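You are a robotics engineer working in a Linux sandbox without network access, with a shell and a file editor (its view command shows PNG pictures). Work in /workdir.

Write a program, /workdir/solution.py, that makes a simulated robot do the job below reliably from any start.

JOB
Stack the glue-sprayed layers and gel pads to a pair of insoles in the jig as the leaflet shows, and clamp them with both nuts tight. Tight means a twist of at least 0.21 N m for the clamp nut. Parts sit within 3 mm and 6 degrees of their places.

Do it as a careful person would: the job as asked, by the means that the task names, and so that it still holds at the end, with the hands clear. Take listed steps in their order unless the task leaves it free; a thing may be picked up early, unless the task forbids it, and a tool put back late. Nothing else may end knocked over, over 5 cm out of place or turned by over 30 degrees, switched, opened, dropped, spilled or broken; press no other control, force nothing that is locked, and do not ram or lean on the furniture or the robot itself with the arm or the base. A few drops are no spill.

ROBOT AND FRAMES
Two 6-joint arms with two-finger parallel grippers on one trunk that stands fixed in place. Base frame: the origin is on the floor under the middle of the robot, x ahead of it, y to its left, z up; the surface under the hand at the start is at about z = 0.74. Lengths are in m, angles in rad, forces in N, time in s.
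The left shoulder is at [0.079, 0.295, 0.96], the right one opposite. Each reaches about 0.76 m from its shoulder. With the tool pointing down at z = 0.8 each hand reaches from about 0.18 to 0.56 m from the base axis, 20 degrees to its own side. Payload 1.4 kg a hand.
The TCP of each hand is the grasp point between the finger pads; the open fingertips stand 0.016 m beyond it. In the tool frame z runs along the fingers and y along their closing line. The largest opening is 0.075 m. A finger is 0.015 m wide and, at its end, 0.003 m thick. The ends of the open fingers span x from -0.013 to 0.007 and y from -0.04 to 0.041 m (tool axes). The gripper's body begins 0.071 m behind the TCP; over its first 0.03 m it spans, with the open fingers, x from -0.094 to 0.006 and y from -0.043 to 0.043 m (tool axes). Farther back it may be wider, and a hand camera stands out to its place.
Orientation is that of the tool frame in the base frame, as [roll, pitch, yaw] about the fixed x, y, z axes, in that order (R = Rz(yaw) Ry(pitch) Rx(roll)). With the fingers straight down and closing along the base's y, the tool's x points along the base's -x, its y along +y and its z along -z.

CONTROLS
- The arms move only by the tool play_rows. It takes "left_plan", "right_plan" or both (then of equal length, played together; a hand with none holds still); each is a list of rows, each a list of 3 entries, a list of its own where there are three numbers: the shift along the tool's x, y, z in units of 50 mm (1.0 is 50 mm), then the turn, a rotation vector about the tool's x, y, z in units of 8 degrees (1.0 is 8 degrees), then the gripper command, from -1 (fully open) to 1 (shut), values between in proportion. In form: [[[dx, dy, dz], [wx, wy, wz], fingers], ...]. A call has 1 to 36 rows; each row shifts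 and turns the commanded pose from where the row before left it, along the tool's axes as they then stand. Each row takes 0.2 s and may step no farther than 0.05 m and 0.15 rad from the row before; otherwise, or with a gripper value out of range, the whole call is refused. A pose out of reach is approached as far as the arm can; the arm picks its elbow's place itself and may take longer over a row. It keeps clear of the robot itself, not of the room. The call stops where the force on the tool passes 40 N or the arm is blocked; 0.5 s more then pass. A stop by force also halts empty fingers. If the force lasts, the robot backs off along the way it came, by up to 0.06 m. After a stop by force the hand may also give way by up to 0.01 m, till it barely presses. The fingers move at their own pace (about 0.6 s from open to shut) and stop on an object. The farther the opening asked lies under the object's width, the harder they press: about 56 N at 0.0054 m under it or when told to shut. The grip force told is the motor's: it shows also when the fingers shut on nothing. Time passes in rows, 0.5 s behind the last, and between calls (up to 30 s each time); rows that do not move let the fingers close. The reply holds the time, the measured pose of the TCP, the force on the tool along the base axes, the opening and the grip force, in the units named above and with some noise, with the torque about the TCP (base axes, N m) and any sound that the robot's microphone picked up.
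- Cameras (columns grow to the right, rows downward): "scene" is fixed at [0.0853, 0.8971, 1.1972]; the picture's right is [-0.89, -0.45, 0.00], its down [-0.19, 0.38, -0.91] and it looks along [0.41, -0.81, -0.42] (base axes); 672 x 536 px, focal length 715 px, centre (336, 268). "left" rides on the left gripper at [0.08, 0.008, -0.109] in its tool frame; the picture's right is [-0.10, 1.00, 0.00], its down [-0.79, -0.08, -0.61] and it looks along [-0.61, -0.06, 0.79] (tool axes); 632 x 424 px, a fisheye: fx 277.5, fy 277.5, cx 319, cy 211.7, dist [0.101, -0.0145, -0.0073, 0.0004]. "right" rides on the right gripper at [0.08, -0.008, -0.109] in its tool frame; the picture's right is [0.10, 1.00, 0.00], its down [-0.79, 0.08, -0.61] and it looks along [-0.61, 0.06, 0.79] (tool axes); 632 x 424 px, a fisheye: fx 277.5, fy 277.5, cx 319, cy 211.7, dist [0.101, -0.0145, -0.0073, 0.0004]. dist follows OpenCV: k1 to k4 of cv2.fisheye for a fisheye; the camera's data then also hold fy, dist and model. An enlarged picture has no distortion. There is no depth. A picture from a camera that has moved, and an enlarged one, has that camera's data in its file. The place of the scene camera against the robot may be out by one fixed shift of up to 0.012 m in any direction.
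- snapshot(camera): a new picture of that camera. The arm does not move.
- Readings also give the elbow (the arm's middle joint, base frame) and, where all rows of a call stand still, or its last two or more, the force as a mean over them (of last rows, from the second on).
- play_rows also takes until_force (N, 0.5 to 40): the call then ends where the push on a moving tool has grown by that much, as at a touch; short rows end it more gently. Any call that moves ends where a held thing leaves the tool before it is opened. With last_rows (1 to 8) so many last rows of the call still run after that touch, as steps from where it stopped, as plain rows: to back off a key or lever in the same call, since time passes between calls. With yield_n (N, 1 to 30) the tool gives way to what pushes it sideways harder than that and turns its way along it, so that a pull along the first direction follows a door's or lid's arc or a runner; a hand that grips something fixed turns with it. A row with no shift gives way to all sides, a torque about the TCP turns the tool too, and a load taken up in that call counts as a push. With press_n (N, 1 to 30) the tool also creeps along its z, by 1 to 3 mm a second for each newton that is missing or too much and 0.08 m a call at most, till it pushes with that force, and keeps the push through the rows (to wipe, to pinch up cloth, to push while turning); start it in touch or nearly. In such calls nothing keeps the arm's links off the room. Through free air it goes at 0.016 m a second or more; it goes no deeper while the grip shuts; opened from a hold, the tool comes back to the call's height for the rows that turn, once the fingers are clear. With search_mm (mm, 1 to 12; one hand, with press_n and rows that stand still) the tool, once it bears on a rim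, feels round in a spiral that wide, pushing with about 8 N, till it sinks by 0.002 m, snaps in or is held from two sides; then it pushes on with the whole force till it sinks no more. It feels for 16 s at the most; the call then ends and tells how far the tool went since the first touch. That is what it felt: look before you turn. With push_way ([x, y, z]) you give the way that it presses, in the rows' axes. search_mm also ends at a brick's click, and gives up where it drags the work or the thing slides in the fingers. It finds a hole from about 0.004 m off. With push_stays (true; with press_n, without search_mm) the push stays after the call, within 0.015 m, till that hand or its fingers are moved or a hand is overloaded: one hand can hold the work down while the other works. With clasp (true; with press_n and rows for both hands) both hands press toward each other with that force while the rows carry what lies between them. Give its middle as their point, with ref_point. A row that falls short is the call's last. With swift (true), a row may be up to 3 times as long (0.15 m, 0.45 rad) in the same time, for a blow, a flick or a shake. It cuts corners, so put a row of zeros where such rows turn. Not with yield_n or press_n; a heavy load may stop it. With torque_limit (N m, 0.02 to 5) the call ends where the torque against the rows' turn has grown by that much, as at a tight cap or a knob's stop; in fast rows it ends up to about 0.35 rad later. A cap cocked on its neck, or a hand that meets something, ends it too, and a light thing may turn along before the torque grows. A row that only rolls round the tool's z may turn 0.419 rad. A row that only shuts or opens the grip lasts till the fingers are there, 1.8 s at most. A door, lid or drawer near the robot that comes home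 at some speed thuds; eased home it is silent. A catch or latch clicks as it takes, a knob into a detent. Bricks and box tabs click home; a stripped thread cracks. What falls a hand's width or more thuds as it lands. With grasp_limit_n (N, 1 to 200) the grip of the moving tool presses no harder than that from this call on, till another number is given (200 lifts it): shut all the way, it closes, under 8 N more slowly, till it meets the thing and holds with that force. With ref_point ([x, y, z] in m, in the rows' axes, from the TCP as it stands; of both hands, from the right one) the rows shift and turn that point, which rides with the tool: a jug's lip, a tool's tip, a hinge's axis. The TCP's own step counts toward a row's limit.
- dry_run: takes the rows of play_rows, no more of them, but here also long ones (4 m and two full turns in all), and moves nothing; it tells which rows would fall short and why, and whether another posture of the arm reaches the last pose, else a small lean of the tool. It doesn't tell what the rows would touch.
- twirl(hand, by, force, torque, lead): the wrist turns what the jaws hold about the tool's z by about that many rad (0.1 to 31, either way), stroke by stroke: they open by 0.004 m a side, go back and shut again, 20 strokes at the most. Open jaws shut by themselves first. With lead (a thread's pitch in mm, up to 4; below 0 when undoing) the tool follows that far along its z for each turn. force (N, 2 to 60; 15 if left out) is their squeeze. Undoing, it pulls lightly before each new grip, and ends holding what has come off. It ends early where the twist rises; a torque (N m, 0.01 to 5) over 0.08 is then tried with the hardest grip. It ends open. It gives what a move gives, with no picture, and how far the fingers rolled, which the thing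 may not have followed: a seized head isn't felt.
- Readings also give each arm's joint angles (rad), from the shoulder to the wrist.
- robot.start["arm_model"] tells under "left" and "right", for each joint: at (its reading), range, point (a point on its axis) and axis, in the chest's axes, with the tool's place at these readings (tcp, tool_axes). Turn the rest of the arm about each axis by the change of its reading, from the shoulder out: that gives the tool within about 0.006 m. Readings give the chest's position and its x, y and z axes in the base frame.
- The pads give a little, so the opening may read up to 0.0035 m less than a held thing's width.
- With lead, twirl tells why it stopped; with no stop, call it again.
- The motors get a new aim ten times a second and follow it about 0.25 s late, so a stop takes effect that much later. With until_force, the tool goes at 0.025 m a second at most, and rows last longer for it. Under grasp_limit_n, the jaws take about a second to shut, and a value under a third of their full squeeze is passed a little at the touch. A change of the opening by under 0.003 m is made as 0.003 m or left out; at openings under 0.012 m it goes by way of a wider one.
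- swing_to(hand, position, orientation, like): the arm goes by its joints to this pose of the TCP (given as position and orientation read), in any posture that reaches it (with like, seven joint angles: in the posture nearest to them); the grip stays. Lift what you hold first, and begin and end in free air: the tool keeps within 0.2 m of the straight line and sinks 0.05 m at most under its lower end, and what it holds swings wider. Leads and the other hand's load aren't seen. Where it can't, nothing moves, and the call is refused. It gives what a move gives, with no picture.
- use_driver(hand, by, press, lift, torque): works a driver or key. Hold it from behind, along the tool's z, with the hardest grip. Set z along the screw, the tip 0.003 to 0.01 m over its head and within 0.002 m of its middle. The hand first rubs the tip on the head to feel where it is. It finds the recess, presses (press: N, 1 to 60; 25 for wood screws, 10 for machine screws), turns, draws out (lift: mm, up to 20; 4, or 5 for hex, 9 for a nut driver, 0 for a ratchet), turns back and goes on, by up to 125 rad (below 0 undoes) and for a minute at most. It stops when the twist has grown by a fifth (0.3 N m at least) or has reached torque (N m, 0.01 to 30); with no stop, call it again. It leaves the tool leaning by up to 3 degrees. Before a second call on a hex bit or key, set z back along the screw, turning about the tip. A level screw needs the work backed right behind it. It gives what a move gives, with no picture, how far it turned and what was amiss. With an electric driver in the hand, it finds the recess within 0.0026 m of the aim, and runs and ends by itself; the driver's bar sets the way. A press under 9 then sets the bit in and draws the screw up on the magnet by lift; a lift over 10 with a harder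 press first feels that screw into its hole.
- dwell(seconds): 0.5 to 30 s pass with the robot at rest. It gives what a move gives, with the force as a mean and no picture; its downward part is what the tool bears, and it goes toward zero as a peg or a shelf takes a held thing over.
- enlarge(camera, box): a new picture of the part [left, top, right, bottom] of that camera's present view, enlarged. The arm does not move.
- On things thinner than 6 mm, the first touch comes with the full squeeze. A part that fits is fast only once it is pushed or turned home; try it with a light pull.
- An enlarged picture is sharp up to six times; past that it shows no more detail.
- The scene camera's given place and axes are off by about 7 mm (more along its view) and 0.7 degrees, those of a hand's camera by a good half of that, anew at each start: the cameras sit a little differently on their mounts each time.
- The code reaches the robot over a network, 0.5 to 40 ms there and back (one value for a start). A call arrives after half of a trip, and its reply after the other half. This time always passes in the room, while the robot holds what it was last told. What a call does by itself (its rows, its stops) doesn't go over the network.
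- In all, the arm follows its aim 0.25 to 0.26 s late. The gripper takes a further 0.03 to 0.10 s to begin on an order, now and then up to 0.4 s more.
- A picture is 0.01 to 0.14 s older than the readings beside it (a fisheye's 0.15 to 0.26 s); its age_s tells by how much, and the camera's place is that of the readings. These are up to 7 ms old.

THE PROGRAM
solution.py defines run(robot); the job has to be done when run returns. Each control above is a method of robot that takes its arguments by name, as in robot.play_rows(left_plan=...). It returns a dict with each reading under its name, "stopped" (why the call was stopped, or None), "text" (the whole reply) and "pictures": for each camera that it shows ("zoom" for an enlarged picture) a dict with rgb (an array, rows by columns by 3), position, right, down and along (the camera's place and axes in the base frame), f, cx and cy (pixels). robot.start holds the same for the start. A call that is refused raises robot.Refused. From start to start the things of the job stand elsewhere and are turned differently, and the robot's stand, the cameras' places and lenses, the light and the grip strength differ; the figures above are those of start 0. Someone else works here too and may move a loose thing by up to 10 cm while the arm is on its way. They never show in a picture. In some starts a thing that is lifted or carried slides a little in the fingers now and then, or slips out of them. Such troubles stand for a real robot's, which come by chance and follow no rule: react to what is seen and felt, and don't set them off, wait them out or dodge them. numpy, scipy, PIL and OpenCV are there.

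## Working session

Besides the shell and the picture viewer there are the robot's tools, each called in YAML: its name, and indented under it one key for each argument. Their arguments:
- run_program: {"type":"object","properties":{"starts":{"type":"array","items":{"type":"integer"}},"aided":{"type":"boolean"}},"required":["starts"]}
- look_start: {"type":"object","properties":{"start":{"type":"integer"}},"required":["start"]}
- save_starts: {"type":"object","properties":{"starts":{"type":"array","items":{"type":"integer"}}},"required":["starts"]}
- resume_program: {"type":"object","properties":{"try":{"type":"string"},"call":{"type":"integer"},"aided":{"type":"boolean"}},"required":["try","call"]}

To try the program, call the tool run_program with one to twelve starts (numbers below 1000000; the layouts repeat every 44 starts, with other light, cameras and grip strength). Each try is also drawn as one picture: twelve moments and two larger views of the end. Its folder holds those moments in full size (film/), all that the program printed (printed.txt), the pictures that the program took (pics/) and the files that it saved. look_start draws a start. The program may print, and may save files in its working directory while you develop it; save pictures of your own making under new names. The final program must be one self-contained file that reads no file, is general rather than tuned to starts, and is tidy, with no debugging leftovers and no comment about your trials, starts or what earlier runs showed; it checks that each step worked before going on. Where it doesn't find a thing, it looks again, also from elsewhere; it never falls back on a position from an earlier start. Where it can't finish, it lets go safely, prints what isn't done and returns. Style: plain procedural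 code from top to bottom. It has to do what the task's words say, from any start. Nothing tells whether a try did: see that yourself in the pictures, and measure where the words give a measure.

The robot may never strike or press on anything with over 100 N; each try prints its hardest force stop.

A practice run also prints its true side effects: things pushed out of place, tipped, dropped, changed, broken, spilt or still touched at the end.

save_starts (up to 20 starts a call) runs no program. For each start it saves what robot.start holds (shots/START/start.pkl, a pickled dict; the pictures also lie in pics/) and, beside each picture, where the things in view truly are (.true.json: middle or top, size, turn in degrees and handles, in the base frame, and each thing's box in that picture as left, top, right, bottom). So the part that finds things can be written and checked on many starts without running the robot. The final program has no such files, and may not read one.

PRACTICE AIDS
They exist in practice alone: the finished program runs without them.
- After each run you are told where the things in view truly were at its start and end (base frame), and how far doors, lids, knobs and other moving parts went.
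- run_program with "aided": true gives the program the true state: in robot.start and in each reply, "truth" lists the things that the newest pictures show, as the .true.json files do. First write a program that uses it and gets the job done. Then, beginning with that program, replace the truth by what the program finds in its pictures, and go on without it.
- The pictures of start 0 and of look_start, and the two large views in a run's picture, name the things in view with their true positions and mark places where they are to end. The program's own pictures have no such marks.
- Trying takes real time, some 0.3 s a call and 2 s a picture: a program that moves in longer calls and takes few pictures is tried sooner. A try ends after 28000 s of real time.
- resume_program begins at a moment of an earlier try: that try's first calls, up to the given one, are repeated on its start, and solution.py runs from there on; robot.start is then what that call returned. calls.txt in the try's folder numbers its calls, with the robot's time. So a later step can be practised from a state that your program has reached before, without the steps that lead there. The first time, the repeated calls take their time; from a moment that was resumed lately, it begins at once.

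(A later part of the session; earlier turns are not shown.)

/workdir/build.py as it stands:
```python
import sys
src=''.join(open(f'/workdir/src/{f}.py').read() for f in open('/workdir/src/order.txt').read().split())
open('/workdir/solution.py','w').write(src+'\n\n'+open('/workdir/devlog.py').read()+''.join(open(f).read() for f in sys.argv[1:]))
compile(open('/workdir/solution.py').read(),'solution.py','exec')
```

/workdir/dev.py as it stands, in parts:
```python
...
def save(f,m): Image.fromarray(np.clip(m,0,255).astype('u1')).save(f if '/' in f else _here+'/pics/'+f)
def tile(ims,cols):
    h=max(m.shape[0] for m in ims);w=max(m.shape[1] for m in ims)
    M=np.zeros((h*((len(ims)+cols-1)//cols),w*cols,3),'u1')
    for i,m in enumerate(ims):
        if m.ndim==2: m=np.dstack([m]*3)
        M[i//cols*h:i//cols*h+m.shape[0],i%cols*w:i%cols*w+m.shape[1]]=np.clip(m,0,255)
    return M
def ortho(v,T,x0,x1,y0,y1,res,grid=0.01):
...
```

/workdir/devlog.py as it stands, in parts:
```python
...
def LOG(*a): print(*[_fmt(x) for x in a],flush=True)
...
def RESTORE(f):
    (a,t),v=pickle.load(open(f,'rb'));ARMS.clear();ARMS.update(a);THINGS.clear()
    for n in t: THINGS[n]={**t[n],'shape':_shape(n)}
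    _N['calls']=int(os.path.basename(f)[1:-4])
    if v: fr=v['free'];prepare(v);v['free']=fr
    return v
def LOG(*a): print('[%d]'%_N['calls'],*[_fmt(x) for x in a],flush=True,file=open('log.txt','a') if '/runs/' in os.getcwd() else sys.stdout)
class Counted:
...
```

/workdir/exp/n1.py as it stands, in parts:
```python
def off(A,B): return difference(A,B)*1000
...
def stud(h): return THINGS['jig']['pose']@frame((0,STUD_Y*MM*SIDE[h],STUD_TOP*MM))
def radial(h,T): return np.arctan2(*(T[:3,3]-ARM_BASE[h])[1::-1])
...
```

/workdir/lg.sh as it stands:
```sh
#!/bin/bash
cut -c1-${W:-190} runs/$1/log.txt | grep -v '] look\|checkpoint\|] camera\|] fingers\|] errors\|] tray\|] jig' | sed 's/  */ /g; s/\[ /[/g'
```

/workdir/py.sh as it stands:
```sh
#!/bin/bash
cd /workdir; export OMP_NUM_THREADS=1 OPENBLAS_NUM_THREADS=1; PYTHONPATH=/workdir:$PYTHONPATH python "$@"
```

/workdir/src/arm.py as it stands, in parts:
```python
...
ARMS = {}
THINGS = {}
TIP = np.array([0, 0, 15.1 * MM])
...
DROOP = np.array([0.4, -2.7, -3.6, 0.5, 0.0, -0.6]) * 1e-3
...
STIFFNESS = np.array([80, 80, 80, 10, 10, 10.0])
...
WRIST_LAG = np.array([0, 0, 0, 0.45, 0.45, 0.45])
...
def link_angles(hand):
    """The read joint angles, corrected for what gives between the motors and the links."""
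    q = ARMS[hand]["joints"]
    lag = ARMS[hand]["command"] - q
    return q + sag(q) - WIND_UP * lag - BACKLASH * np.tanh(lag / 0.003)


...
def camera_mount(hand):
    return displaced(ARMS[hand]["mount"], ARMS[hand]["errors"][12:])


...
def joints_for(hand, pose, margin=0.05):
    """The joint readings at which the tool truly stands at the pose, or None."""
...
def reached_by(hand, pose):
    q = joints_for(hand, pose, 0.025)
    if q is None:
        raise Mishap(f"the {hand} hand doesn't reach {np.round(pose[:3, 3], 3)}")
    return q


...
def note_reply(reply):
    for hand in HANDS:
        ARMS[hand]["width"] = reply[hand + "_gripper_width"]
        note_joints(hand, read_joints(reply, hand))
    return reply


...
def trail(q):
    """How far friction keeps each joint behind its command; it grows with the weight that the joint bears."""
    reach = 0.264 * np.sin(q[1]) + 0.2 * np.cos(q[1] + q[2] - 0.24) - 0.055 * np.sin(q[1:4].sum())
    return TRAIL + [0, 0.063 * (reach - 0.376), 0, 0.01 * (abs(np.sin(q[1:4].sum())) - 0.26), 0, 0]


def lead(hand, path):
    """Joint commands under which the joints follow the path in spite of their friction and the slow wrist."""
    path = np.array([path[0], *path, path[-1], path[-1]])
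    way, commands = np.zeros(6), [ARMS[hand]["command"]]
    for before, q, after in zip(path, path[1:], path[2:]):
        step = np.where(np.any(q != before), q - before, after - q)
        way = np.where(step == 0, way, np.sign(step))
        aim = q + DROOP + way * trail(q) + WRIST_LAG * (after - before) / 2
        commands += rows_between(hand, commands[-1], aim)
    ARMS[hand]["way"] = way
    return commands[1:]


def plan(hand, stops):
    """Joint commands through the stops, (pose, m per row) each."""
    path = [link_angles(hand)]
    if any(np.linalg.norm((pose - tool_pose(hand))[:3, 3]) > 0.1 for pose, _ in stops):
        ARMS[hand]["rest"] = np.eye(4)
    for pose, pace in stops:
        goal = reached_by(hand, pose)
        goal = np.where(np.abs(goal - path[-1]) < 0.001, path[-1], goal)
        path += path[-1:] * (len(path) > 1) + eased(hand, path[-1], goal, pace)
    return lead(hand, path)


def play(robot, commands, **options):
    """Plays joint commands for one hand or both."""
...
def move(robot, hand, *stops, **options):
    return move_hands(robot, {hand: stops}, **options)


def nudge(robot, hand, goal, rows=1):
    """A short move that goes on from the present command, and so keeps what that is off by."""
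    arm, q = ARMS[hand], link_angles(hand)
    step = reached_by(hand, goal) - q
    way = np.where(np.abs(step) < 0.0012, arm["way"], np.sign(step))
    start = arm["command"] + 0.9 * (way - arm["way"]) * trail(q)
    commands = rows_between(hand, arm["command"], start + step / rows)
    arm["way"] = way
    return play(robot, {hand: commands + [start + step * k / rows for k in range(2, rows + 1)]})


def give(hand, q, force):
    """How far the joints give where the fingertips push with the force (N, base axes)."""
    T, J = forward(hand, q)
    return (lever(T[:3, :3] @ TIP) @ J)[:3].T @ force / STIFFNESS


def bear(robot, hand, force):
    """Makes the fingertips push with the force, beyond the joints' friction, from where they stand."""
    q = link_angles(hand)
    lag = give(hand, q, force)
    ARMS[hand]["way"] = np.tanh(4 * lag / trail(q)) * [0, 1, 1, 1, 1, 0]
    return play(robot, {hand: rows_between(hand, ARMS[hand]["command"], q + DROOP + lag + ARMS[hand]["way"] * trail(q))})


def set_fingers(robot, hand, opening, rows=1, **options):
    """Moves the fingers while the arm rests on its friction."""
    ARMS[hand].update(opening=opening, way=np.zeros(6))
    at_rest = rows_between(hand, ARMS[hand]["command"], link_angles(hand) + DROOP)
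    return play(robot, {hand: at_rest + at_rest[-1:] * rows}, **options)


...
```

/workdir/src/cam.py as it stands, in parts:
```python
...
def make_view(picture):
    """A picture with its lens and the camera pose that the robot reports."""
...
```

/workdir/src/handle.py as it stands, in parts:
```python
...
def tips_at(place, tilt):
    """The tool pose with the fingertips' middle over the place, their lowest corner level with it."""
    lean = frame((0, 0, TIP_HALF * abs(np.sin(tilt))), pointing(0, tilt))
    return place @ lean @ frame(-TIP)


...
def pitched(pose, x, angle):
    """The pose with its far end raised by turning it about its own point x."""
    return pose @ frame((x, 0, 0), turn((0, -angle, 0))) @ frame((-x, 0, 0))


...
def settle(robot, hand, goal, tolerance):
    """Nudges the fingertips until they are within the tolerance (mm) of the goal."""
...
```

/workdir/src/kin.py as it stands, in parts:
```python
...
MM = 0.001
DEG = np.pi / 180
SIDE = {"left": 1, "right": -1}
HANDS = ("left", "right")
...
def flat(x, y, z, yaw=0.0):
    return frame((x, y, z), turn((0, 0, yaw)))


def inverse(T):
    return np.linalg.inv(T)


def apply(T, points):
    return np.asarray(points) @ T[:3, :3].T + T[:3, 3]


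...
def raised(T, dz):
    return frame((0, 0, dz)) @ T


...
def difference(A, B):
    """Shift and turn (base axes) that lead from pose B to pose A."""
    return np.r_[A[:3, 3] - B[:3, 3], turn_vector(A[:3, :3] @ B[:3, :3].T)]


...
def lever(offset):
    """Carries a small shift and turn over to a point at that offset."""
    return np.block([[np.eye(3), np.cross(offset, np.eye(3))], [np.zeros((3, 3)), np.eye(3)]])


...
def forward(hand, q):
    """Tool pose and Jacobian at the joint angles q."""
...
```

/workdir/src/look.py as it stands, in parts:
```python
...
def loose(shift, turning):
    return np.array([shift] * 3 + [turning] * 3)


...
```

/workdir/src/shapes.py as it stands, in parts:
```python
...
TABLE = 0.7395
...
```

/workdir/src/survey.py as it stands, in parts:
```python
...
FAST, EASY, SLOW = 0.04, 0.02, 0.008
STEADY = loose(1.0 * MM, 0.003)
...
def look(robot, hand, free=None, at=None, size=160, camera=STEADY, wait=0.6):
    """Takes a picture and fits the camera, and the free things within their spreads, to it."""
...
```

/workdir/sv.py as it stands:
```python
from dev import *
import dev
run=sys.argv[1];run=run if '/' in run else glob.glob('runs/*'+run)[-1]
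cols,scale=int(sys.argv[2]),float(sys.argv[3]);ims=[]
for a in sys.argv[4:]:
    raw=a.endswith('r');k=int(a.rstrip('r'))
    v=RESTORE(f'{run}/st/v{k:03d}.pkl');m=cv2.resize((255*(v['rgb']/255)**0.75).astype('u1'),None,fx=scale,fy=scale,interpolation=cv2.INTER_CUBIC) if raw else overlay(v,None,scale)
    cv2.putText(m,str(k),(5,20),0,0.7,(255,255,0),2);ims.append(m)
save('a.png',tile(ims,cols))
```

View /workdir/pics/a.png

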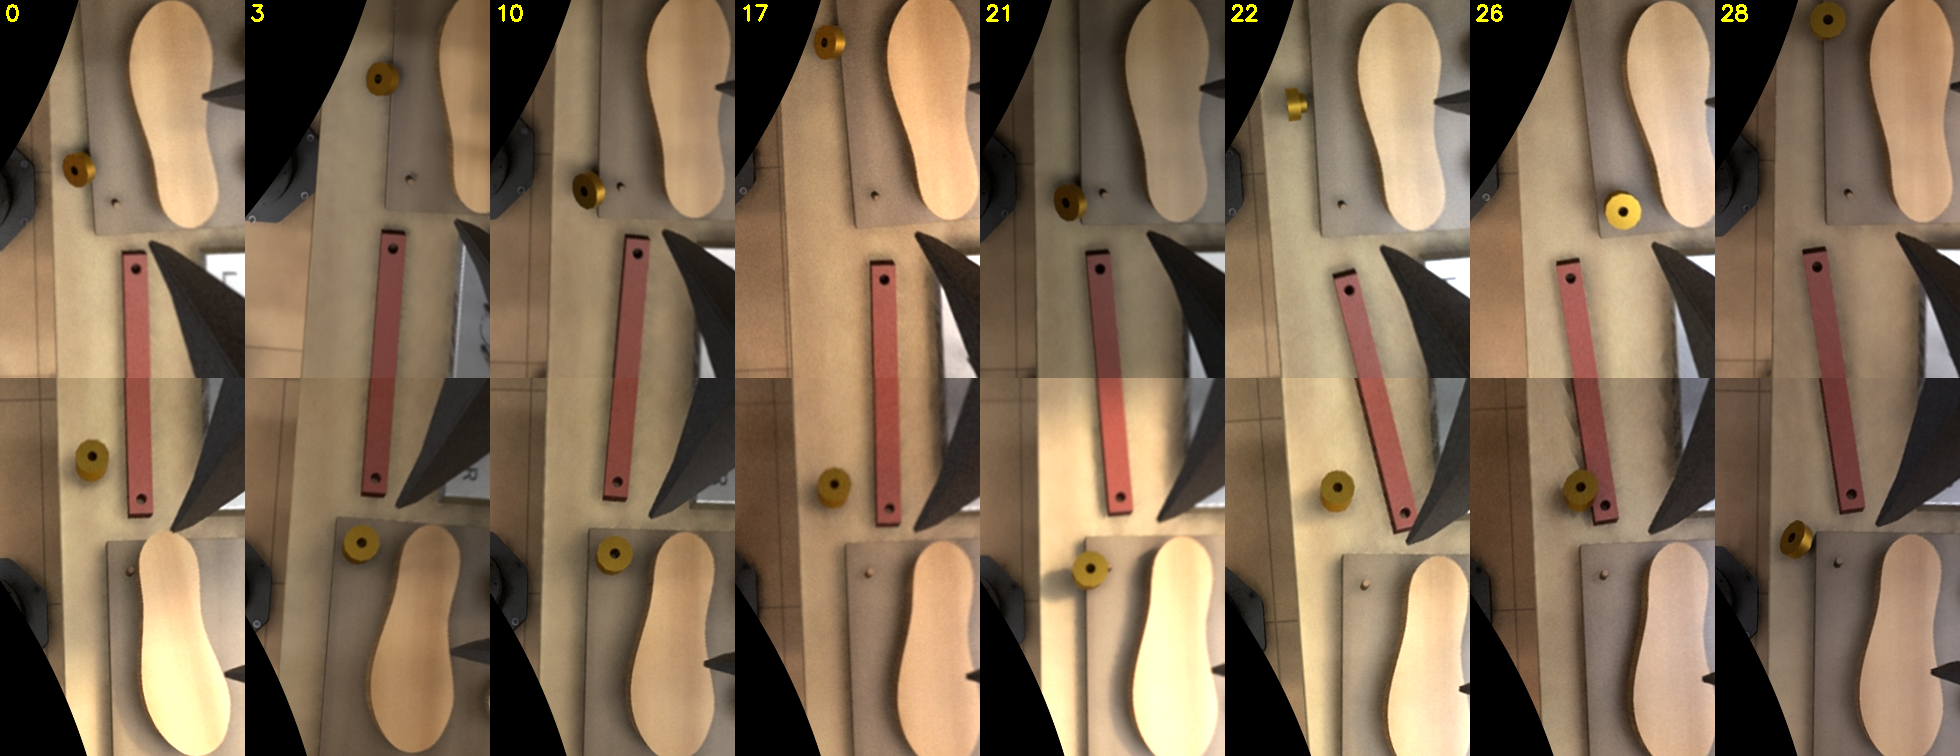

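```bash
cd /workdir && W=200 ./lg.sh 030_start15 | head -12; W=200 ./lg.sh 021_start15; sed -n '/^def run/,$p' runs/029_start15/solution.py
```

```text
[45] up raw [-0.9 0.0 -0.6 0.3 0.3 -1.1] mixed [-0.7 -0.0 -0.5 0.3 1.2 -0.3]
[45] up raw [-0.8 0.0 -0.4 0.3 0.3 -1.1] mixed [-0.6 -0.0 -0.4 0.4 0.9 -0.3]
[45] up raw [-0.7 0.0 -0.2 0.3 0.3 -1.1] mixed [-0.6 -0.0 -0.2 0.6 0.6 -0.3]
[45] ['stopped', 'text', 'taken']
[49] nudge down raw [-1.8 -0.3 -0.3 -1.3 6.8 1.0] mixed [-1.8 -0.3 -0.3 -1.5 5.7 0.8]
[49] nudge down raw [-0.7 0.4 -0.3 0.0 1.3 0.2] mixed [-0.7 0.3 -0.3 0.4 0.8 0.6]
[49] nudge down raw [-0.7 0.3 -0.3 0.0 1.3 0.2] mixed [-0.7 0.3 -0.3 0.4 0.8 0.5]
[49] ['stopped', 'text', 'taken']
[53] nudge down raw [-1.6 0.1 -0.6 -0.9 1.9 0.0] mixed [-1.6 0.1 -0.6 -0.5 1.9 -0.2]
[53] nudge down raw [-1.1 0.1 -0.3 0.3 0.0 -0.2] mixed [-1.0 0.2 -0.4 0.2 0.5 -0.0]
[53] nudge down raw [-0.8 0.4 -0.4 0.3 0.0 -0.2] mixed [-0.8 0.4 -0.4 0.5 0.0 0.1]
[53] ['stopped', 'text', 'taken']
[32] nut 0.80 273/0.77 [300.71 -36.52 741.62] [0.02 0.01 1. ]
[36] settled 1 [0.16 0.47 -0.71]
[37] grip 27.20 18.20
[39] wide [-3.32 -0.3 10.19] [1.39 0.84] yaw 52.68 lag [-6.79 19.77 -14.83 5.36 10.33 7.13]
[40] zoom [-3.17 -0.43 10.56] [1.25 0.59] yaw 48.23 lag [-6.78 19.74 -14.79 5.34 10.34 7.17]
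[40] in hand [0.27 0.12 0.23 15.78 8.91 90.43]
[41] settled 0 [-0.02 0.33 -0.52]
[42] down -1 [-0.46 0.7 0.24] [0.05 0.01] yaw 53.54 lag [-7.71 -31.37 13.22 -17.96 14.51 5.57]
[43] down -4 [-0.21 1.91 -0.38] [0.05 -0.45] yaw 52.98 lag [-8.34 19.97 19.91 -26.99 10.23 -7.19]
[44] down -7 [-0.41 1.88 -0.37] [0.1 -0.42] yaw 52.93 lag [-9.03 27.01 33. -45.67 -12.3 16.87]
[45] zoom [1.63 1.74 0.62] [-0.22 -0.34] yaw 50.32 lag [-8.38 25.79 35.63 -46.1 -11.42 15.49]
def run(robot):
    robot=Counted(robot);RESTORE('/workdir/runs/021_start15/st/c041.pkl')
    h='right';n='right nut'
    S=lambda z,a=0:flat(*stud(h)[:3,3]+[0,0,z*MM],radial(h,stud(h))+(30+a)*DEG)@inverse(ARMS[h]['grip'])
    P=lambda:(THINGS[n]['pose']-stud(h))[:3,3]*1000
    for t in range(12):
        move(robot,h,(S(4),SLOW))
        if t%4==0: look(robot,h,{n:loose(.0005,.02)},at=stud(h)[:3,3],size=200,wait=0.3,camera=STEADY/2)
        settle(robot,h,S(1.7),(1,1,1.2));nudge(robot,h,S(-1));out=[np.r_[P(),0]]
        N=(1,2,3)[t%3];target=np.zeros(2);f=0.3*N
        for k in range(30):
            p=P()
            if p[2]<-2: break
            u=unit(target-p[:2]);bear(robot,h,np.r_[f*u,-N]);out.append(np.r_[P(),f])
            f=np.clip(f+0.25*(1-(P()-p)[:2]@u/0.8),0.2,4)
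            if (target-P()[:2])@u<0.3: target=RANDOM.normal(size=2)*1.0
        LOG('N',N,'IN' if P()[2]<-2 else '--',k,*out)
```

```bash
cd /workdir && python - <<'E'
import re
s=open('src/arm.py').read()
s=s.replace('''def plan(hand, stops):''','''def give(hand, q, force):
    """How far the joints give where the fingertips push with the force (N, base axes)."""
    T, J = forward(hand, q)
    return (lever(T[:3, :3] @ TIP) @ J)[:3].T @ force / STIFFNESS


def plan(hand, stops):''')
a=s.index('def give',s.index('def nudge'));b=s.index('def set_fingers')
s=s[:a]+'''def bear(robot, hand, steps, **options):
    """Follows the steps, (pose, force in base axes) each, while the fingertips push with those forces."""
    path = [link_angles(hand)] + [reached_by(hand, pose) for pose, _ in steps]
    loads = [give(hand, q, force) for q, (_, force) in zip(path[1:], steps)]
    return play(robot, {hand: lead(hand, path, loads[:1] + loads + loads[-1:])}, **options)


'''+s[b:]
s=s.replace('''def lead(hand, path):''','''def lead(hand, path, loads=None):''')
s=s.replace('''    for before, q, after in zip(path, path[1:], path[2:]):''','''    for before, q, after, load in zip(path, path[1:], path[2:], loads or 0 * path):''')
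s=s.replace('''aim = q + DROOP + way * trail(q) + WRIST_LAG * (after - before) / 2''','''aim = q + DROOP + load + way * trail(q) + WRIST_LAG * (after - before) / 2''')
s=s.replace('''    return play(robot, {hand: commands + [start + step * k / rows for k in range(2, rows + 1)]})''','''    return play(robot, {hand: commands + [start + step * min(k / rows, 1) for k in range(2, rows + 3)]})''')
open('src/arm.py','w').write(s)
E
cat > exp/r.py <<'E'
def run(robot):
    robot=Counted(robot);RESTORE('/workdir/runs/021_start15/st/c041.pkl')
    h='right';n='right nut';a=ARMS[h]
    note_reply(robot.dwell(seconds=1.0));cm=camera_mount(h)
    a['mount']=inverse(forward(h,a['joints'])[0])@make_view(robot.snapshot(camera=h)['pictures'][h])['pose'];a['errors'][12:]=difference(cm,a['mount'])
    B=lambda:flat(*stud(h)[:3,3],radial(h,stud(h))+30*DEG)
    S=lambda dx,z,t=0,dy=0,w=0:pitched(B()@flat(dx*MM,dy*MM,z*MM,w*DEG),-4.3*MM,t*DEG)@inverse(a['grip'])
    P=lambda:np.r_[apply(inverse(B())@THINGS[n]['pose'],(-4.3*MM,0,0))*1000+[4.3,0,0],-(inverse(B())@THINGS[n]['pose'])[0,2]/DEG]
    F=lambda f,N:B()[:3,:3]@[f,0,-N]
    for t in range(12):
        if t%4==0:
            move(robot,h,(S(0,5),SLOW))
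            look(robot,h,{n:loose(.0005,.02)},at=stud(h)[:3,3],size=200,wait=0.3,camera=STEADY/2)
        dy=(0,1.5,-1.5,0)[t%4];f,N=((1.0,1.2),(1.5,1.5),(2,3))[t//4]
        move(robot,h,(S(0,5),SLOW),(S(-2.5,2,16,dy),SLOW))
        settle(robot,h,S(-2.5,1.5,16,dy),(1.2,1.2,1.5));out=[P()]
        nudge(robot,h,S(-2.5,-3,16,dy));out.append(P())
        bear(robot,h,[(S(0.3,-1.5,16),F(f,N))]*2);out.append(P())
        bear(robot,h,[(S(0.3,-1.5,k),F(f*0.6,N)) for k in np.linspace(14,0,6)]);out.append(P())
        bear(robot,h,[(S(0,z),F(0,1)) for z in (-3,-5,-7)]);out.append(P())
        LOG(f,N,dy,'IN' if P()[2]<-3 else '--',*out)
E
python build.py exp/n1.py exp/r.py
```

```text
(no output)
```

resume_program:
  try: "021_start15"
  call: 41

```text
start 15: the program ran to its end; ended at 221 s after 84 calls; force stops 0; side effects: layup nut1 is still touched; picture: runs/031_start15/film.png
truly, at the start (base frame, m): lay-up jig middle [0.495, 0.01, 0.772], turned -90.0 degrees; left-foot fibre board middle [0.543, 0.223, 0.758], turned -86.0 degrees; left-foot cut-out foam layer middle [0.537, 0.323, 0.759], turned -86.0 degrees; left-foot top cover middle [0.531, 0.423, 0.758], turned -86.0 degrees; left-foot press block middle [0.378, 0.257, 0.756], turned 4.0 degrees; heel gel pad middle [0.401, 0.434, 0.758], turned -86.0 degrees; arch gel pad middle [0.333, 0.439, 0.758], turned -86.0 degrees; ball gel pad middle [0.331, 0.389, 0.758], turned -86.0 degrees; toe gel pad middle [0.401, 0.387, 0.758], turned -86.0 degrees; right-foot fibre board middle [0.521, -0.191, 0.758], turned -90.0 degrees; right-foot cut-out foam layer middle [0.521, -0.291, 0.759], turned -90.0 degrees; right-foot top cover middle [0.521, -0.391, 0.758], turned -90.0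 degrees; right-foot press block middle [0.359, -0.236, 0.756], turned 180.0 degrees; heel gel pad middle [0.393, -0.41, 0.758], turned -90.0 degrees; arch gel pad middle [0.325, -0.42, 0.758], turned -90.0 degrees; ball gel pad middle [0.32, -0.37, 0.758], turned -90.0 degrees
truly, at the end (base frame, m): lay-up jig middle [0.495, 0.01, 0.772], turned -90.0 degrees; left-foot fibre board middle [0.543, 0.223, 0.758], turned -86.0 degrees; left-foot cut-out foam layer middle [0.537, 0.323, 0.759], turned -86.0 degrees; left-foot top cover middle [0.531, 0.423, 0.758], turned -86.0 degrees; left-foot press block middle [0.378, 0.257, 0.756], turned 4.0 degrees; heel gel pad middle [0.401, 0.434, 0.758], turned -86.0 degrees; arch gel pad middle [0.333, 0.439, 0.758], turned -86.0 degrees; ball gel pad middle [0.331, 0.389, 0.758], turned -86.0 degrees; toe gel pad middle [0.401, 0.387, 0.758], turned -86.0 degrees; right-foot fibre board middle [0.521, -0.191, 0.758], turned -90.0 degrees; right-foot cut-out foam layer middle [0.521, -0.291, 0.759], turned -90.0 degrees; right-foot top cover middle [0.521, -0.391, 0.758], turned -90.0 degrees; right-foot press block middle [0.359, -0.236, 0.756], turned 180.0 degrees; heel gel pad middle [0.393, -0.41, 0.758], turned -90.0 degrees; arch gel pad middle [0.325, -0.42, 0.758], turned -90.0 degrees; ball gel pad middle [0.32, -0.37, 0.758], turned -90.0 degrees
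```

```bash
cd /workdir && W=220 ./lg.sh 031_start15
```

```text
[47] settled 1 [0.2 0.8 -1.5]
[51] 1.00 1.20 0 -- [-2.4 0.9 -0.0 15.8] [1.2 -0.6 1.2 16.6] [1.2 -1.2 0.2 15.9] [1.4 -1.3 0.5 0.6] [1.0 -0.7 0.2 0.4]
[53] settled 1 [0.2 -0.4 1.0]
[57] 1.00 1.20 1.50 IN [-2.2 1.2 2.5 16.1] [-1.2 0.4 1.6 16.5] [-1.2 1.4 -0.6 15.9] [-1.3 -0.5 -8.9 -0.5] [-1.7 0.0 -9.3 -0.5]
[59] settled 1 [0.5 0.2 -0.5]
[63] 1.00 1.20 -1.50 -- [-2.0 -1.2 1.0 15.9] [0.8 -0.4 -0.1 16.8] [1.0 -1.0 0.3 16.0] [2.0 -1.3 0.4 0.7] [1.5 -0.9 0.2 0.6]
[66] settled 2 [1.2 0.2 0.4]
[70] 1.00 1.20 0 -- [-1.3 0.3 1.9 16.2] [-1.1 -1.1 -0.7 16.1] [-0.7 -1.4 -0.3 15.9] [0.4 -1.8 0.4 0.6] [-0.2 -1.3 0.3 0.3]
[74] settled 1 [0.3 -0.0 -0.9]
[78] 1.50 1.50 0 -- [-2.1 0.1 0.6 16.1] [-0.8 -0.5 0.1 16.5] [-1.2 -0.6 -1.1 15.3] [0.2 -0.7 -0.2 0.6] [-0.4 -0.5 -0.4 0.5]
[83] settled 4 [1.4 -1.3 2.0]
[87] 1.50 1.50 1.50 IN [-0.9 0.3 3.5 16.4] [-2.0 1.5 -1.7 16.0] [-1.8 1.2 -1.8 15.4] [-1.0 0.2 -7.8 -0.1] [-1.7 0.5 -9.9 -0.3]
[89] settled 1 [-0.1 0.3 -0.1]
[93] 1.50 1.50 -1.50 -- [-2.6 -1.2 1.4 16.0] [1.0 -3.1 2.7 16.7] [0.4 -2.1 -0.6 16.2] [0.9 -2.4 -0.4 0.3] [0.9 -2.1 -0.4 0.5]
[95] settled 1 [0.1 1.2 0.6]
[99] 1.50 1.50 0 -- [-2.5 1.2 2.1 16.0] [1.1 -0.3 1.7 16.8] [1.0 -0.2 -0.6 16.0] [1.6 -0.4 -0.3 0.4] [1.2 -0.1 -0.6 0.4]
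[103] settled 1 [1.2 -0.2 -0.4]
[107] 2 3 0 IN [-1.3 -0.0 1.1 16.0] [-0.7 -2.3 1.3 16.6] [-0.8 0.1 -6.5 15.7] [-1.0 -0.1 -8.6 -0.3] [-1.3 0.0 -8.6 -0.4]
[109] settled 1 [0.5 1.2 -0.6]
[113] 2 3 1.50 IN [-2.1 2.8 0.9 15.8] [-1.7 1.1 -1.6 16.4] [-1.3 0.2 -6.6 15.6] [-1.5 -0.0 -8.4 -0.6] [-1.9 0.3 -8.5 -0.5]
[115] settled 1 [0.6 0.5 -0.4]
[119] 2 3 -1.50 -- [-2.0 -0.9 1.1 15.9] [-3.5 -4.5 -0.5 16.1] [-2.6 -4.2 -0.0 15.5] [3.0 -3.4 1.2 0.5] [3.0 -3.2 1.1 0.8]
[121] settled 1 [0.5 0.1 0.4]
[125] 2 3 0 -- [-2.0 0.2 1.8 16.1] [-0.8 -1.4 2.0 16.4] [-0.8 -1.7 0.5 16.1] [0.1 -1.7 1.3 0.2] [-0.1 -1.5 1.0 0.2]
```

```bash
cd /workdir && cat > exp/r.py <<'E'
def run(robot):
    robot=Counted(robot);RESTORE('/workdir/runs/021_start15/st/c041.pkl')
    h='right';n='right nut';a=ARMS[h]
    note_reply(robot.dwell(seconds=1.0));cm=camera_mount(h)
    a['mount']=inverse(forward(h,a['joints'])[0])@make_view(robot.snapshot(camera=h)['pictures'][h])['pose'];a['errors'][12:]=difference(cm,a['mount'])
    B=lambda:flat(*stud(h)[:3,3],radial(h,stud(h))+30*DEG)
    S=lambda dx,z,t=0,dy=0,w=0:pitched(B()@flat(dx*MM,dy*MM,z*MM,w*DEG),-4.3*MM,t*DEG)@inverse(a['grip'])
    P=lambda:np.r_[apply(inverse(B())@THINGS[n]['pose'],(-4.3*MM,0,0))*1000+[4.3,0,0],-(inverse(B())@THINGS[n]['pose'])[0,2]/DEG]
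    F=lambda f,N:B()[:3,:3]@[f,0,-N]
    g0=a['grip'].copy()
    def L(tag):
        p=P();look(robot,h,{n:loose(.0005,.02)},wait=0.3);p1=P()
        look(robot,h,{n:loose(.0005,.02)},at=stud(h)[:3,3],size=160,wait=0,camera=STEADY/4);LOG(tag,p,p1,P(),'grip',off(a['grip'],g0))
    for t in range(10):
        if t%4==0:
            move(robot,h,(S(0,12),SLOW),(S(0,5),SLOW));L('over')
        dy=(0,1.5,-1.5)[t%3];f,N=((1.0,1.2),(1.5,1.5))[t//5]
        move(robot,h,(S(0,6),SLOW),(S(-4.5,7,16,dy),SLOW),(S(-4.5,2,16,dy),SLOW))
        settle(robot,h,S(-4.5,1.5,16,dy),(1.2,1.2,2.5));out=[P()]
        bear(robot,h,[(S(-4.5,z,16,dy),F(0,k)) for z,k in ((0,0),(-1.5,0.5),(-1.6,0.7))]);out.append(P())
        bear(robot,h,[(S(-1.3,-1.5,16),F(f,N))]*2);out.append(P())
        bear(robot,h,[(S(-1.3,-1.5,k),F(f*0.6,N)) for k in np.linspace(14,0,6)]);out.append(P())
        bear(robot,h,[(S(-1.6,z),F(0,1)) for z in (-3,-5,-7)]);out.append(P())
        LOG(f,N,dy,'IN' if P()[2]<-3 else '--',*out)
        if P()[2]<-3 and t%3==0: L('in')
E
python build.py exp/n1.py exp/r.py
```

```text
(no output)
```

resume_program:
  try: "021_start15"
  call: 41

```text
start 15: the program ran to its end; ended at 222 s after 89 calls; force stops 0; side effects: layup nut1 is still touched; picture: runs/032_start15/film.png
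truly, at the start (base frame, m): lay-up jig middle [0.495, 0.01, 0.772], turned -90.0 degrees; left-foot fibre board middle [0.543, 0.223, 0.758], turned -86.0 degrees; left-foot cut-out foam layer middle [0.537, 0.323, 0.759], turned -86.0 degrees; left-foot top cover middle [0.531, 0.423, 0.758], turned -86.0 degrees; left-foot press block middle [0.378, 0.257, 0.756], turned 4.0 degrees; heel gel pad middle [0.401, 0.434, 0.758], turned -86.0 degrees; arch gel pad middle [0.333, 0.439, 0.758], turned -86.0 degrees; ball gel pad middle [0.331, 0.389, 0.758], turned -86.0 degrees; toe gel pad middle [0.401, 0.387, 0.758], turned -86.0 degrees; right-foot fibre board middle [0.521, -0.191, 0.758], turned -90.0 degrees; right-foot cut-out foam layer middle [0.521, -0.291, 0.759], turned -90.0 degrees; right-foot top cover middle [0.521, -0.391, 0.758], turned -90.0 degrees; right-foot press block middle [0.359, -0.236, 0.756], turned 180.0 degrees; heel gel pad middle [0.393, -0.41, 0.758], turned -90.0 degrees; arch gel pad middle [0.325, -0.42, 0.758], turned -90.0 degrees; ball gel pad middle [0.32, -0.37, 0.758], turned -90.0 degrees
truly, at the end (base frame, m): lay-up jig middle [0.495, 0.009, 0.772], turned -90.0 degrees; left-foot fibre board middle [0.543, 0.223, 0.758], turned -86.0 degrees; left-foot cut-out foam layer middle [0.537, 0.323, 0.759], turned -86.0 degrees; left-foot top cover middle [0.531, 0.423, 0.758], turned -86.0 degrees; left-foot press block middle [0.378, 0.257, 0.756], turned 4.0 degrees; heel gel pad middle [0.401, 0.434, 0.758], turned -86.0 degrees; arch gel pad middle [0.333, 0.439, 0.758], turned -86.0 degrees; ball gel pad middle [0.331, 0.389, 0.758], turned -86.0 degrees; toe gel pad middle [0.401, 0.387, 0.758], turned -86.0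 degrees; right-foot fibre board middle [0.521, -0.191, 0.758], turned -90.0 degrees; right-foot cut-out foam layer middle [0.521, -0.291, 0.759], turned -90.0 degrees; right-foot top cover middle [0.521, -0.391, 0.758], turned -90.0 degrees; right-foot press block middle [0.359, -0.236, 0.756], turned 180.0 degrees; heel gel pad middle [0.393, -0.41, 0.758], turned -90.0 degrees; arch gel pad middle [0.325, -0.42, 0.758], turned -90.0 degrees; ball gel pad middle [0.32, -0.37, 0.758], turned -90.0 degrees
```

```bash
cd /workdir && W=220 ./lg.sh 032_start15 | grep -v settled
```

```text
[46] over [-2.0 1.8 0.2 -0.6] [-1.4 0.7 0.7 -1.1] [-1.4 0.9 0.9 -0.6] grip [-0.1 -0.0 0.1 14.1 0.2 48.4]
[52] 1.00 1.20 0 IN [-4.4 -0.1 0.7 15.6] [-5.2 1.1 -2.1 15.5] [-1.5 -0.3 -5.6 15.5] [-0.0 -0.6 -6.5 0.4] [-0.5 -0.3 -6.8 0.2]
[54] in [-0.5 -0.3 -6.8 0.2] [-1.3 0.0 -8.8 -0.7] [-1.0 -0.1 -8.9 -0.2] grip [1.0 -0.1 1.8 14.1 8.4 45.2]
[60] 1.00 1.20 1.50 IN [-5.2 2.2 -0.5 15.8] [-5.9 1.9 -2.0 15.8] [-2.0 -0.5 -3.7 15.8] [-0.8 -0.7 -8.7 -0.1] [-1.0 -0.1 -9.0 -0.1]
[66] 1.00 1.20 -1.50 IN [-3.2 -1.7 -0.6 16.1] [-3.8 -1.5 -2.1 15.9] [-1.0 0.2 -5.7 15.7] [-0.7 -0.8 -8.7 0.3] [-1.1 -0.2 -8.7 0.1]
[75] 1.00 1.20 0 IN [-3.2 -1.1 1.2 16.0] [-4.6 -0.2 -2.3 15.7] [-1.1 -0.2 -6.6 15.7] [-0.7 -0.4 -8.8 0.1] [-1.2 -0.0 -8.9 0.1]
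[77] in [-1.2 -0.0 -8.9 0.1] [-1.1 0.2 -9.2 -0.7] [-0.9 -0.0 -9.1 -0.1] grip [1.0 -0.1 2.1 17.9 12.1 43.3]
[80] over [-0.4 0.0 3.0 -0.1] [-0.3 0.3 3.3 -0.6] [-0.2 0.2 3.4 -0.1] grip [1.0 -0.1 2.1 17.5 12.1 43.9]
[86] 1.00 1.20 1.50 IN [-4.3 1.5 -0.7 15.9] [-5.6 2.3 -2.1 15.7] [-2.4 0.3 -2.4 15.9] [-0.8 -0.2 -8.6 -0.2] [-1.2 -0.0 -8.8 -0.1]
[92] 1.50 1.50 -1.50 IN [-5.9 -1.0 0.2 15.6] [-6.7 -0.8 -2.1 15.4] [-1.3 0.4 -5.7 15.8] [-0.7 0.0 -8.8 -0.2] [-1.3 0.1 -9.0 -0.1]
[98] 1.50 1.50 0 IN [-4.9 -0.4 0.4 15.9] [-5.2 0.2 -2.2 15.7] [-1.4 0.6 -5.7 15.7] [-0.7 -0.3 -8.7 0.0] [-1.1 0.1 -8.7 -0.0]
[100] in [-1.1 0.1 -8.7 -0.0] [-1.1 0.3 -9.3 -0.7] [-0.9 -0.0 -9.1 -0.1] grip [1.1 -0.2 2.2 23.2 14.7 40.6]
[108] 1.50 1.50 1.50 IN [-3.3 1.8 1.4 16.0] [-5.7 2.4 -2.3 15.4] [-1.3 0.4 -5.1 15.6] [-0.3 0.0 -6.7 0.3] [-0.6 0.3 -9.1 0.3]
[111] over [-2.9 0.7 2.8 -0.3] [-2.7 0.9 2.3 -1.2] [-2.8 0.8 2.6 -0.6] grip [1.2 -0.2 2.2 22.9 18.6 40.1]
[117] 1.50 1.50 -1.50 IN [-4.8 -2.8 0.1 15.7] [-7.8 0.1 -3.0 15.4] [-1.1 0.3 -5.0 15.8] [0.1 0.3 -6.0 0.1] [-0.9 -0.0 -9.6 0.0]
[128] 1.50 1.50 0 IN [-4.2 1.3 2.5 15.8] [-7.0 1.3 -2.9 15.1] [-1.1 0.3 -4.9 16.0] [-0.3 0.3 -7.6 -0.0] [-1.0 0.1 -9.5 -0.1]
[130] in [-1.0 0.1 -9.5 -0.1] [-1.0 0.3 -9.4 -0.5] [-0.9 0.0 -9.1 -0.1] grip [1.2 -0.2 2.2 24.0 19.7 41.8]
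```

```bash
cd /workdir && ./py.sh sv.py 032_start15 2 1.2 80 77 80r 77r
```

```text
(no output)
```

View /workdir/pics/a.png

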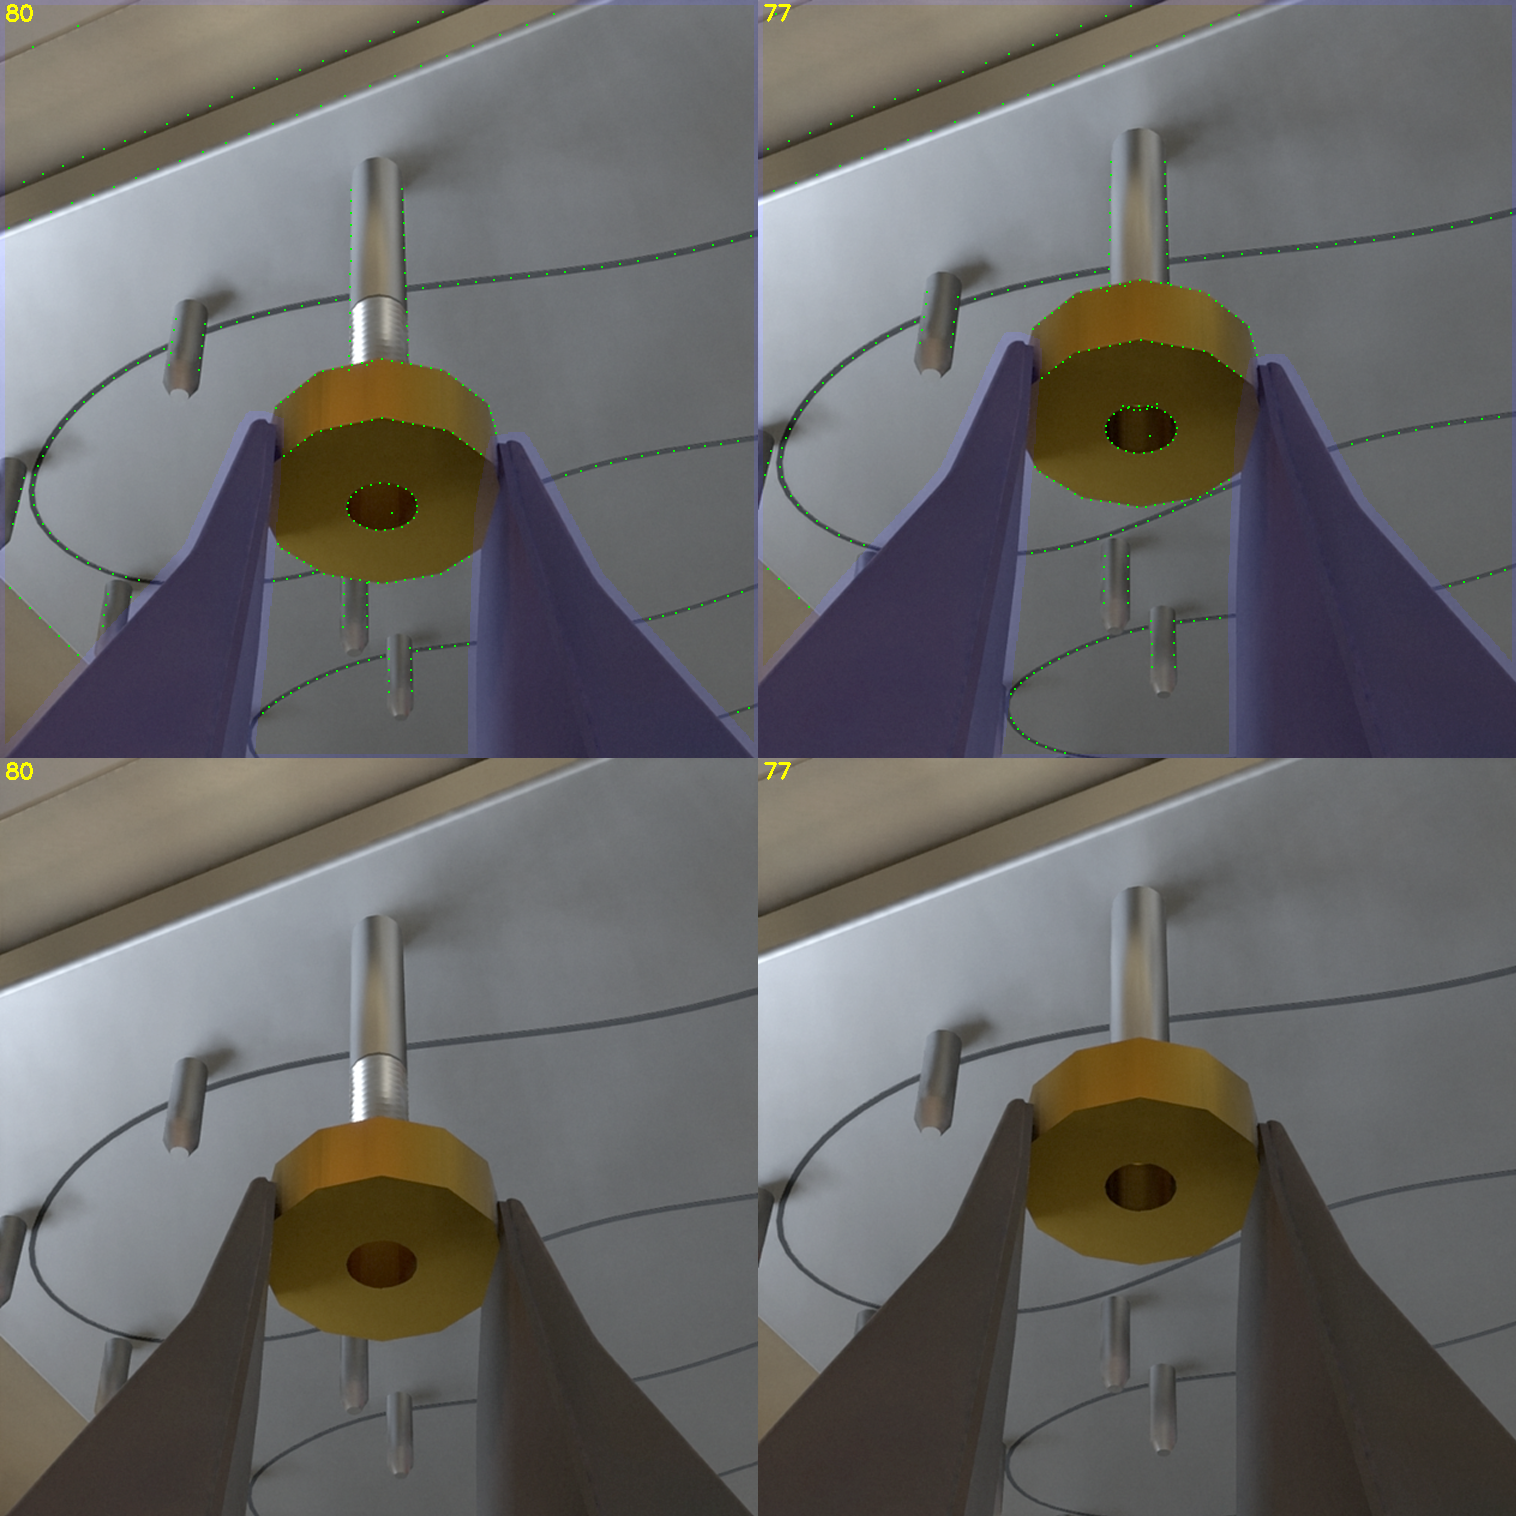

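```bash
cd /workdir && grep -l "58.9\|drag" runs/*/printed.txt runs/*/log.txt 2>/dev/null; sed -n '/^def run/,$p' runs/009_start4/solution.py | head -40; echo; sed -n '/^def run/,$p' runs/008_start4/solution.py | head -40
```

```text
runs/005_start3/printed.txt
runs/013_start13/log.txt
def run(robot):
    robot=Counted(robot)
    survey(robot);CHECK('survey')
    h='left';s=1
    place=THINGS['jig']['pose']@flat(-0.05,0.05,0.014)
    tilt=least_tilt(h,[place]);T=tips_at(place,tilt);LOG('tilt',tilt/DEG)
    move(robot,h,(raised(T,0.08),FAST),(raised(T,0.01),EASY));look(robot,h)
    for dz in (0.003,-0.002,-0.006):
        r=move(robot,h,(raised(T,dz),SLOW));a=off(tool_pose(h),T);look(robot,h);LOG('touch',dz*1000,a,off(tool_pose(h),T),r[h+'_force'])
    move(robot,h,(raised(T,0.08),EASY))
    for kind in ('board','foam'):
        n=h+' '+kind;g=flat(WAIST[0]*MM,WAIST[1]*MM*s,-0.002,WAIST[2]*s)
        tilt=least_tilt(h,[THINGS[n]['pose']@g,seat(kind,h)@g]);LOG(n,'tilt',tilt/DEG)
        G=lambda:tips_at(THINGS[n]['pose']@g,tilt)
        ARMS[h]['opening']=0.062
        move(robot,h,(raised(G(),0.08),FAST),(raised(G(),0.02),EASY));look(robot,h,{n:lying(.002,.02)})
        move(robot,h,(G(),SLOW));LOG('at grip',off(tool_pose(h),G()))
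        r=set_fingers(robot,h,0,grasp_limit_n=8);LOG('grip',r[h+'_gripper_width']*1000,r[h+'_grip_force'])
        hold(h,n);g0=ARMS[h]['grip']
        move(robot,h,(raised(tool_pose(h),0.075),EASY));look(robot,h,{n:loose(.003,.05)});LOG('in hand',off(ARMS[h]['grip'],g0),ARMS[h]['width']*1000)
        S=lambda dz:raised(seat(kind,h),dz)@inverse(ARMS[h]['grip'])
        top=(38-LEVEL[kind])*MM
        move(robot,h,(S(0.075),FAST),(S(top+0.004),EASY))
        for dz in (top,0.003,None):
            look(robot,h,{n:loose(.001,.02)});LOG('over seat',off(THINGS[n]['pose'],seat(kind,h)),'in hand',off(ARMS[h]['grip'],g0))
            if dz: move(robot,h,(S(dz),SLOW))
        let_go(robot,h,'jig',0.058);THINGS[n]['pose']=seat(kind,h)
        move(robot,h,(raised(tool_pose(h),0.08),EASY));look(robot,h,{n:loose(.003,.05)});LOG('placed',off(THINGS[n]['pose'],seat(kind,h)))
        CHECK(n)
    LOG(robot.spent,ARMS[h]['friction']*1000)

def run(robot):
    print(os.getcwd(),os.path.exists('/workdir/dev.py'),os.path.exists('/tmp/t.py'),os.cpu_count())
    log=[];rng=np.random.default_rng(0)
    home=begin(robot);h='left'
    def play(qs,tag,goal):
        rows=[]
        for q in qs: rows+=rows_to(h,q,-1,0.049)
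        r=robot.play_rows(left_plan=rows);q=read_joints(r,h)
        log.append((tag,goal,qs,q,r['clock'],r['stopped']));return q
    q0=solve_arm(h,frame((0.48,0.12,0.88),pointing(0,0.3)))
    play([q0],'go',q0)
    for amp,n in ((0.05,1),(0.05,3),(0.05,8)):
      for t in range(2):
        goal=q0+rng.normal(size=6)*0.02;d=np.array([1,1,-1,-1,1,1.])*[1,1,1,1,1,1] if t else rng.choice([-1,1],6)
        c=goal+d*BAND+BIAS
        for i in range(6):
            a=goal-d*(BAND+amp*0.4)
            q=play([a,a]+[a+(c-a)*(k+1)/n for k in range(n)],('rep',n),goal)
            if i<3:c=c+(goal-q)*0.8
    for hold,n,top in ((1,10,1.8),(2,8,1.5),(1,20,1.6)):
      for t in range(2):
        goal=q0+rng.normal(size=6)*0.02;c=goal+BIAS;d=np.array([1,1,-1,1,1,1.])
        for i in range(5):
            q=play([c+d*BAND*(-1)**k*(top-(top-0.5)*k/n) for k in range(n) for _ in range(hold)]+[c],('dither',hold,n),goal)
            if i<2:c=c+(goal-q)*0.8
    for hold in (1,2):
      for t in range(3):
        goal=q0+rng.normal(size=6)*0.02;q=play([goal+BIAS],('pulse',hold),goal);k=np.ones(6)*0.8
        for i in range(8):
            e=goal-q;act=np.abs(e)>0.001
            q1=play([goal+BIAS+act*np.sign(e)*BAND*k]*hold+[goal+BIAS],('pulse',hold),goal)
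            k=k+act*np.where((q1-q)/e<0.4,0.15,np.where((q1-q)/e>1.3,-0.15,0));q=q1
    pickle.dump(log,open('log.pkl','wb'))
```

```bash
cd /workdir && cut -c1-200 runs/005_start3/printed.txt | head -30; cat > /tmp/k.py <<'E'
from dev import *
RESTORE('runs/020_start0/st/c023.pkl')
# feasible tilts for nut places
for h in HANDS:
  for x,y in ((0.27,0.15),(0.27,0.3),(0.32,0.2),(0.37,0.2),(0.42,0.25),(0.42,0.1),(0.42,0.0),(0.46,0.28)):
    ok=[t for t in range(-70,91,5) if all(joints_for(h,raised(tips_at(flat(x,y*SIDE[h],TABLE+0.012),t*DEG),dz),0.07) is not None for dz in (0,0.04))]
    print(h,x,y,ok[0],ok[-1],len(ok))
E
./py.sh /tmp/k.py
```

```text
0.8 [0.353, 0.2363, 0.9569] [-3.131, -0.005, 3.133] [] 0.41034436225891113
1.5 [0.353, 0.2363, 0.9569] [-3.131, -0.005, 3.133] [] 0.3225529193878174
2.3 [0.353, 0.2363, 0.9569] [-3.131, -0.005, 3.133] [] 0.34349989891052246
clock: 2.3
left_position: [0.353, 0.2363, 0.9569]
left_orientation: [-3.131, -0.005, 3.133]
left_force: [0.2, 0.1, 0.2]
left_mean force: [-0.06, -0.02, -0.38]
left_moment: [0.03, -0.02, 0.01]
left_gripper_width: 0.0749
left_grip_force: 0.0
left_joint angles: [0.183, 0.278, 0.0, 1.602, 1.267, 1.56, 0.175]
left_elbow: [0.1509, 0.283, 1.214]
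right_position: [0.2592, -0.0756, 1.0174]
right_orientation: [3.133, -0.007, -3.126]
right_force: [-0.4, 0.3, -0.3]
right_mean force: [0.21, 0.3, -0.08]
right_moment: [-0.01, 0.04, -0.01]
right_gripper_width: 0.0749
right_grip_force: 0.0
right_joint angles: [0.742, 0.239, 0.0, 1.408, 1.494, 1.56, 0.726]
right_elbow: [0.121, -0.244, 1.2169]
left joints allow a turn about the tool's z of: [2.269, -1.92]
chest position: [-0.0001, 0.0, 0.96]
chest axes: [[1.0, 0.0, 0.0], [0.0, 1.0, 0.0], [0.0, 0.0, 1.0]]
3.0 [0.3531, 0.2366, 0.9568] [-3.131, -0.005, 3.135] [1.1, 0.8, 0.3]
3.8 [0.3522, 0.2366, 0.9562] [-3.131, -0.007, 3.135] [3.6, 0.5, 1.9]
4.5 [0.3505, 0.2378, 0.9535] [-3.133, -0.016, 3.136] [3.0, -1.3, 1.7]
5.3 [0.3496, 0.2379, 0.9521] [-3.133, -0.017, 3.136] [3.5, -1.3, 2.3]
6.0 [0.3485, 0.2381, 0.9497] [-3.135, -0.021, 3.136] [3.8, -0.6, 1.8]
left 0.27 0.15 -40 45 18
left 0.27 0.3 -45 30 16
left 0.32 0.2 -35 45 17
left 0.37 0.2 -25 60 18
left 0.42 0.25 -20 60 17
left 0.42 0.1 -15 70 18
left 0.42 0.0 0 80 17
left 0.46 0.28 -10 65 16
right 0.27 0.15 -45 50 20
right 0.27 0.3 -45 25 15
right 0.32 0.2 -35 45 17
right 0.37 0.2 -25 60 18
right 0.42 0.25 -20 60 17
right 0.42 0.1 -15 70 18
right 0.42 0.0 0 80 17
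right 0.46 0.28 -15 65 17
```

```bash
cd /workdir && cat > /tmp/m.py <<'E'
from dev import *
ims=[]
for k,h in ((16,'left'),(17,'right')):
  for s in (0,3,10,17,22,26):
        best=None
        v=RESTORE(f'runs/020_start{s}/st/v{k+3:03d}.pkl')
        J=THINGS[h+' tray']['pose'];g=SIDE[h]
        m=ortho(v,J,-0.33,0.12,min(0.05*g,0.36*g),max(0.05*g,0.36*g),0.0014,0.05)
        cv2.putText(m,f'{s}',(5,20),0,0.7,(255,255,0),2)
        ims.append(m)
save('a.png',tile(ims,6))
E
./py.sh /tmp/m.py
```

```text
(no output)
```

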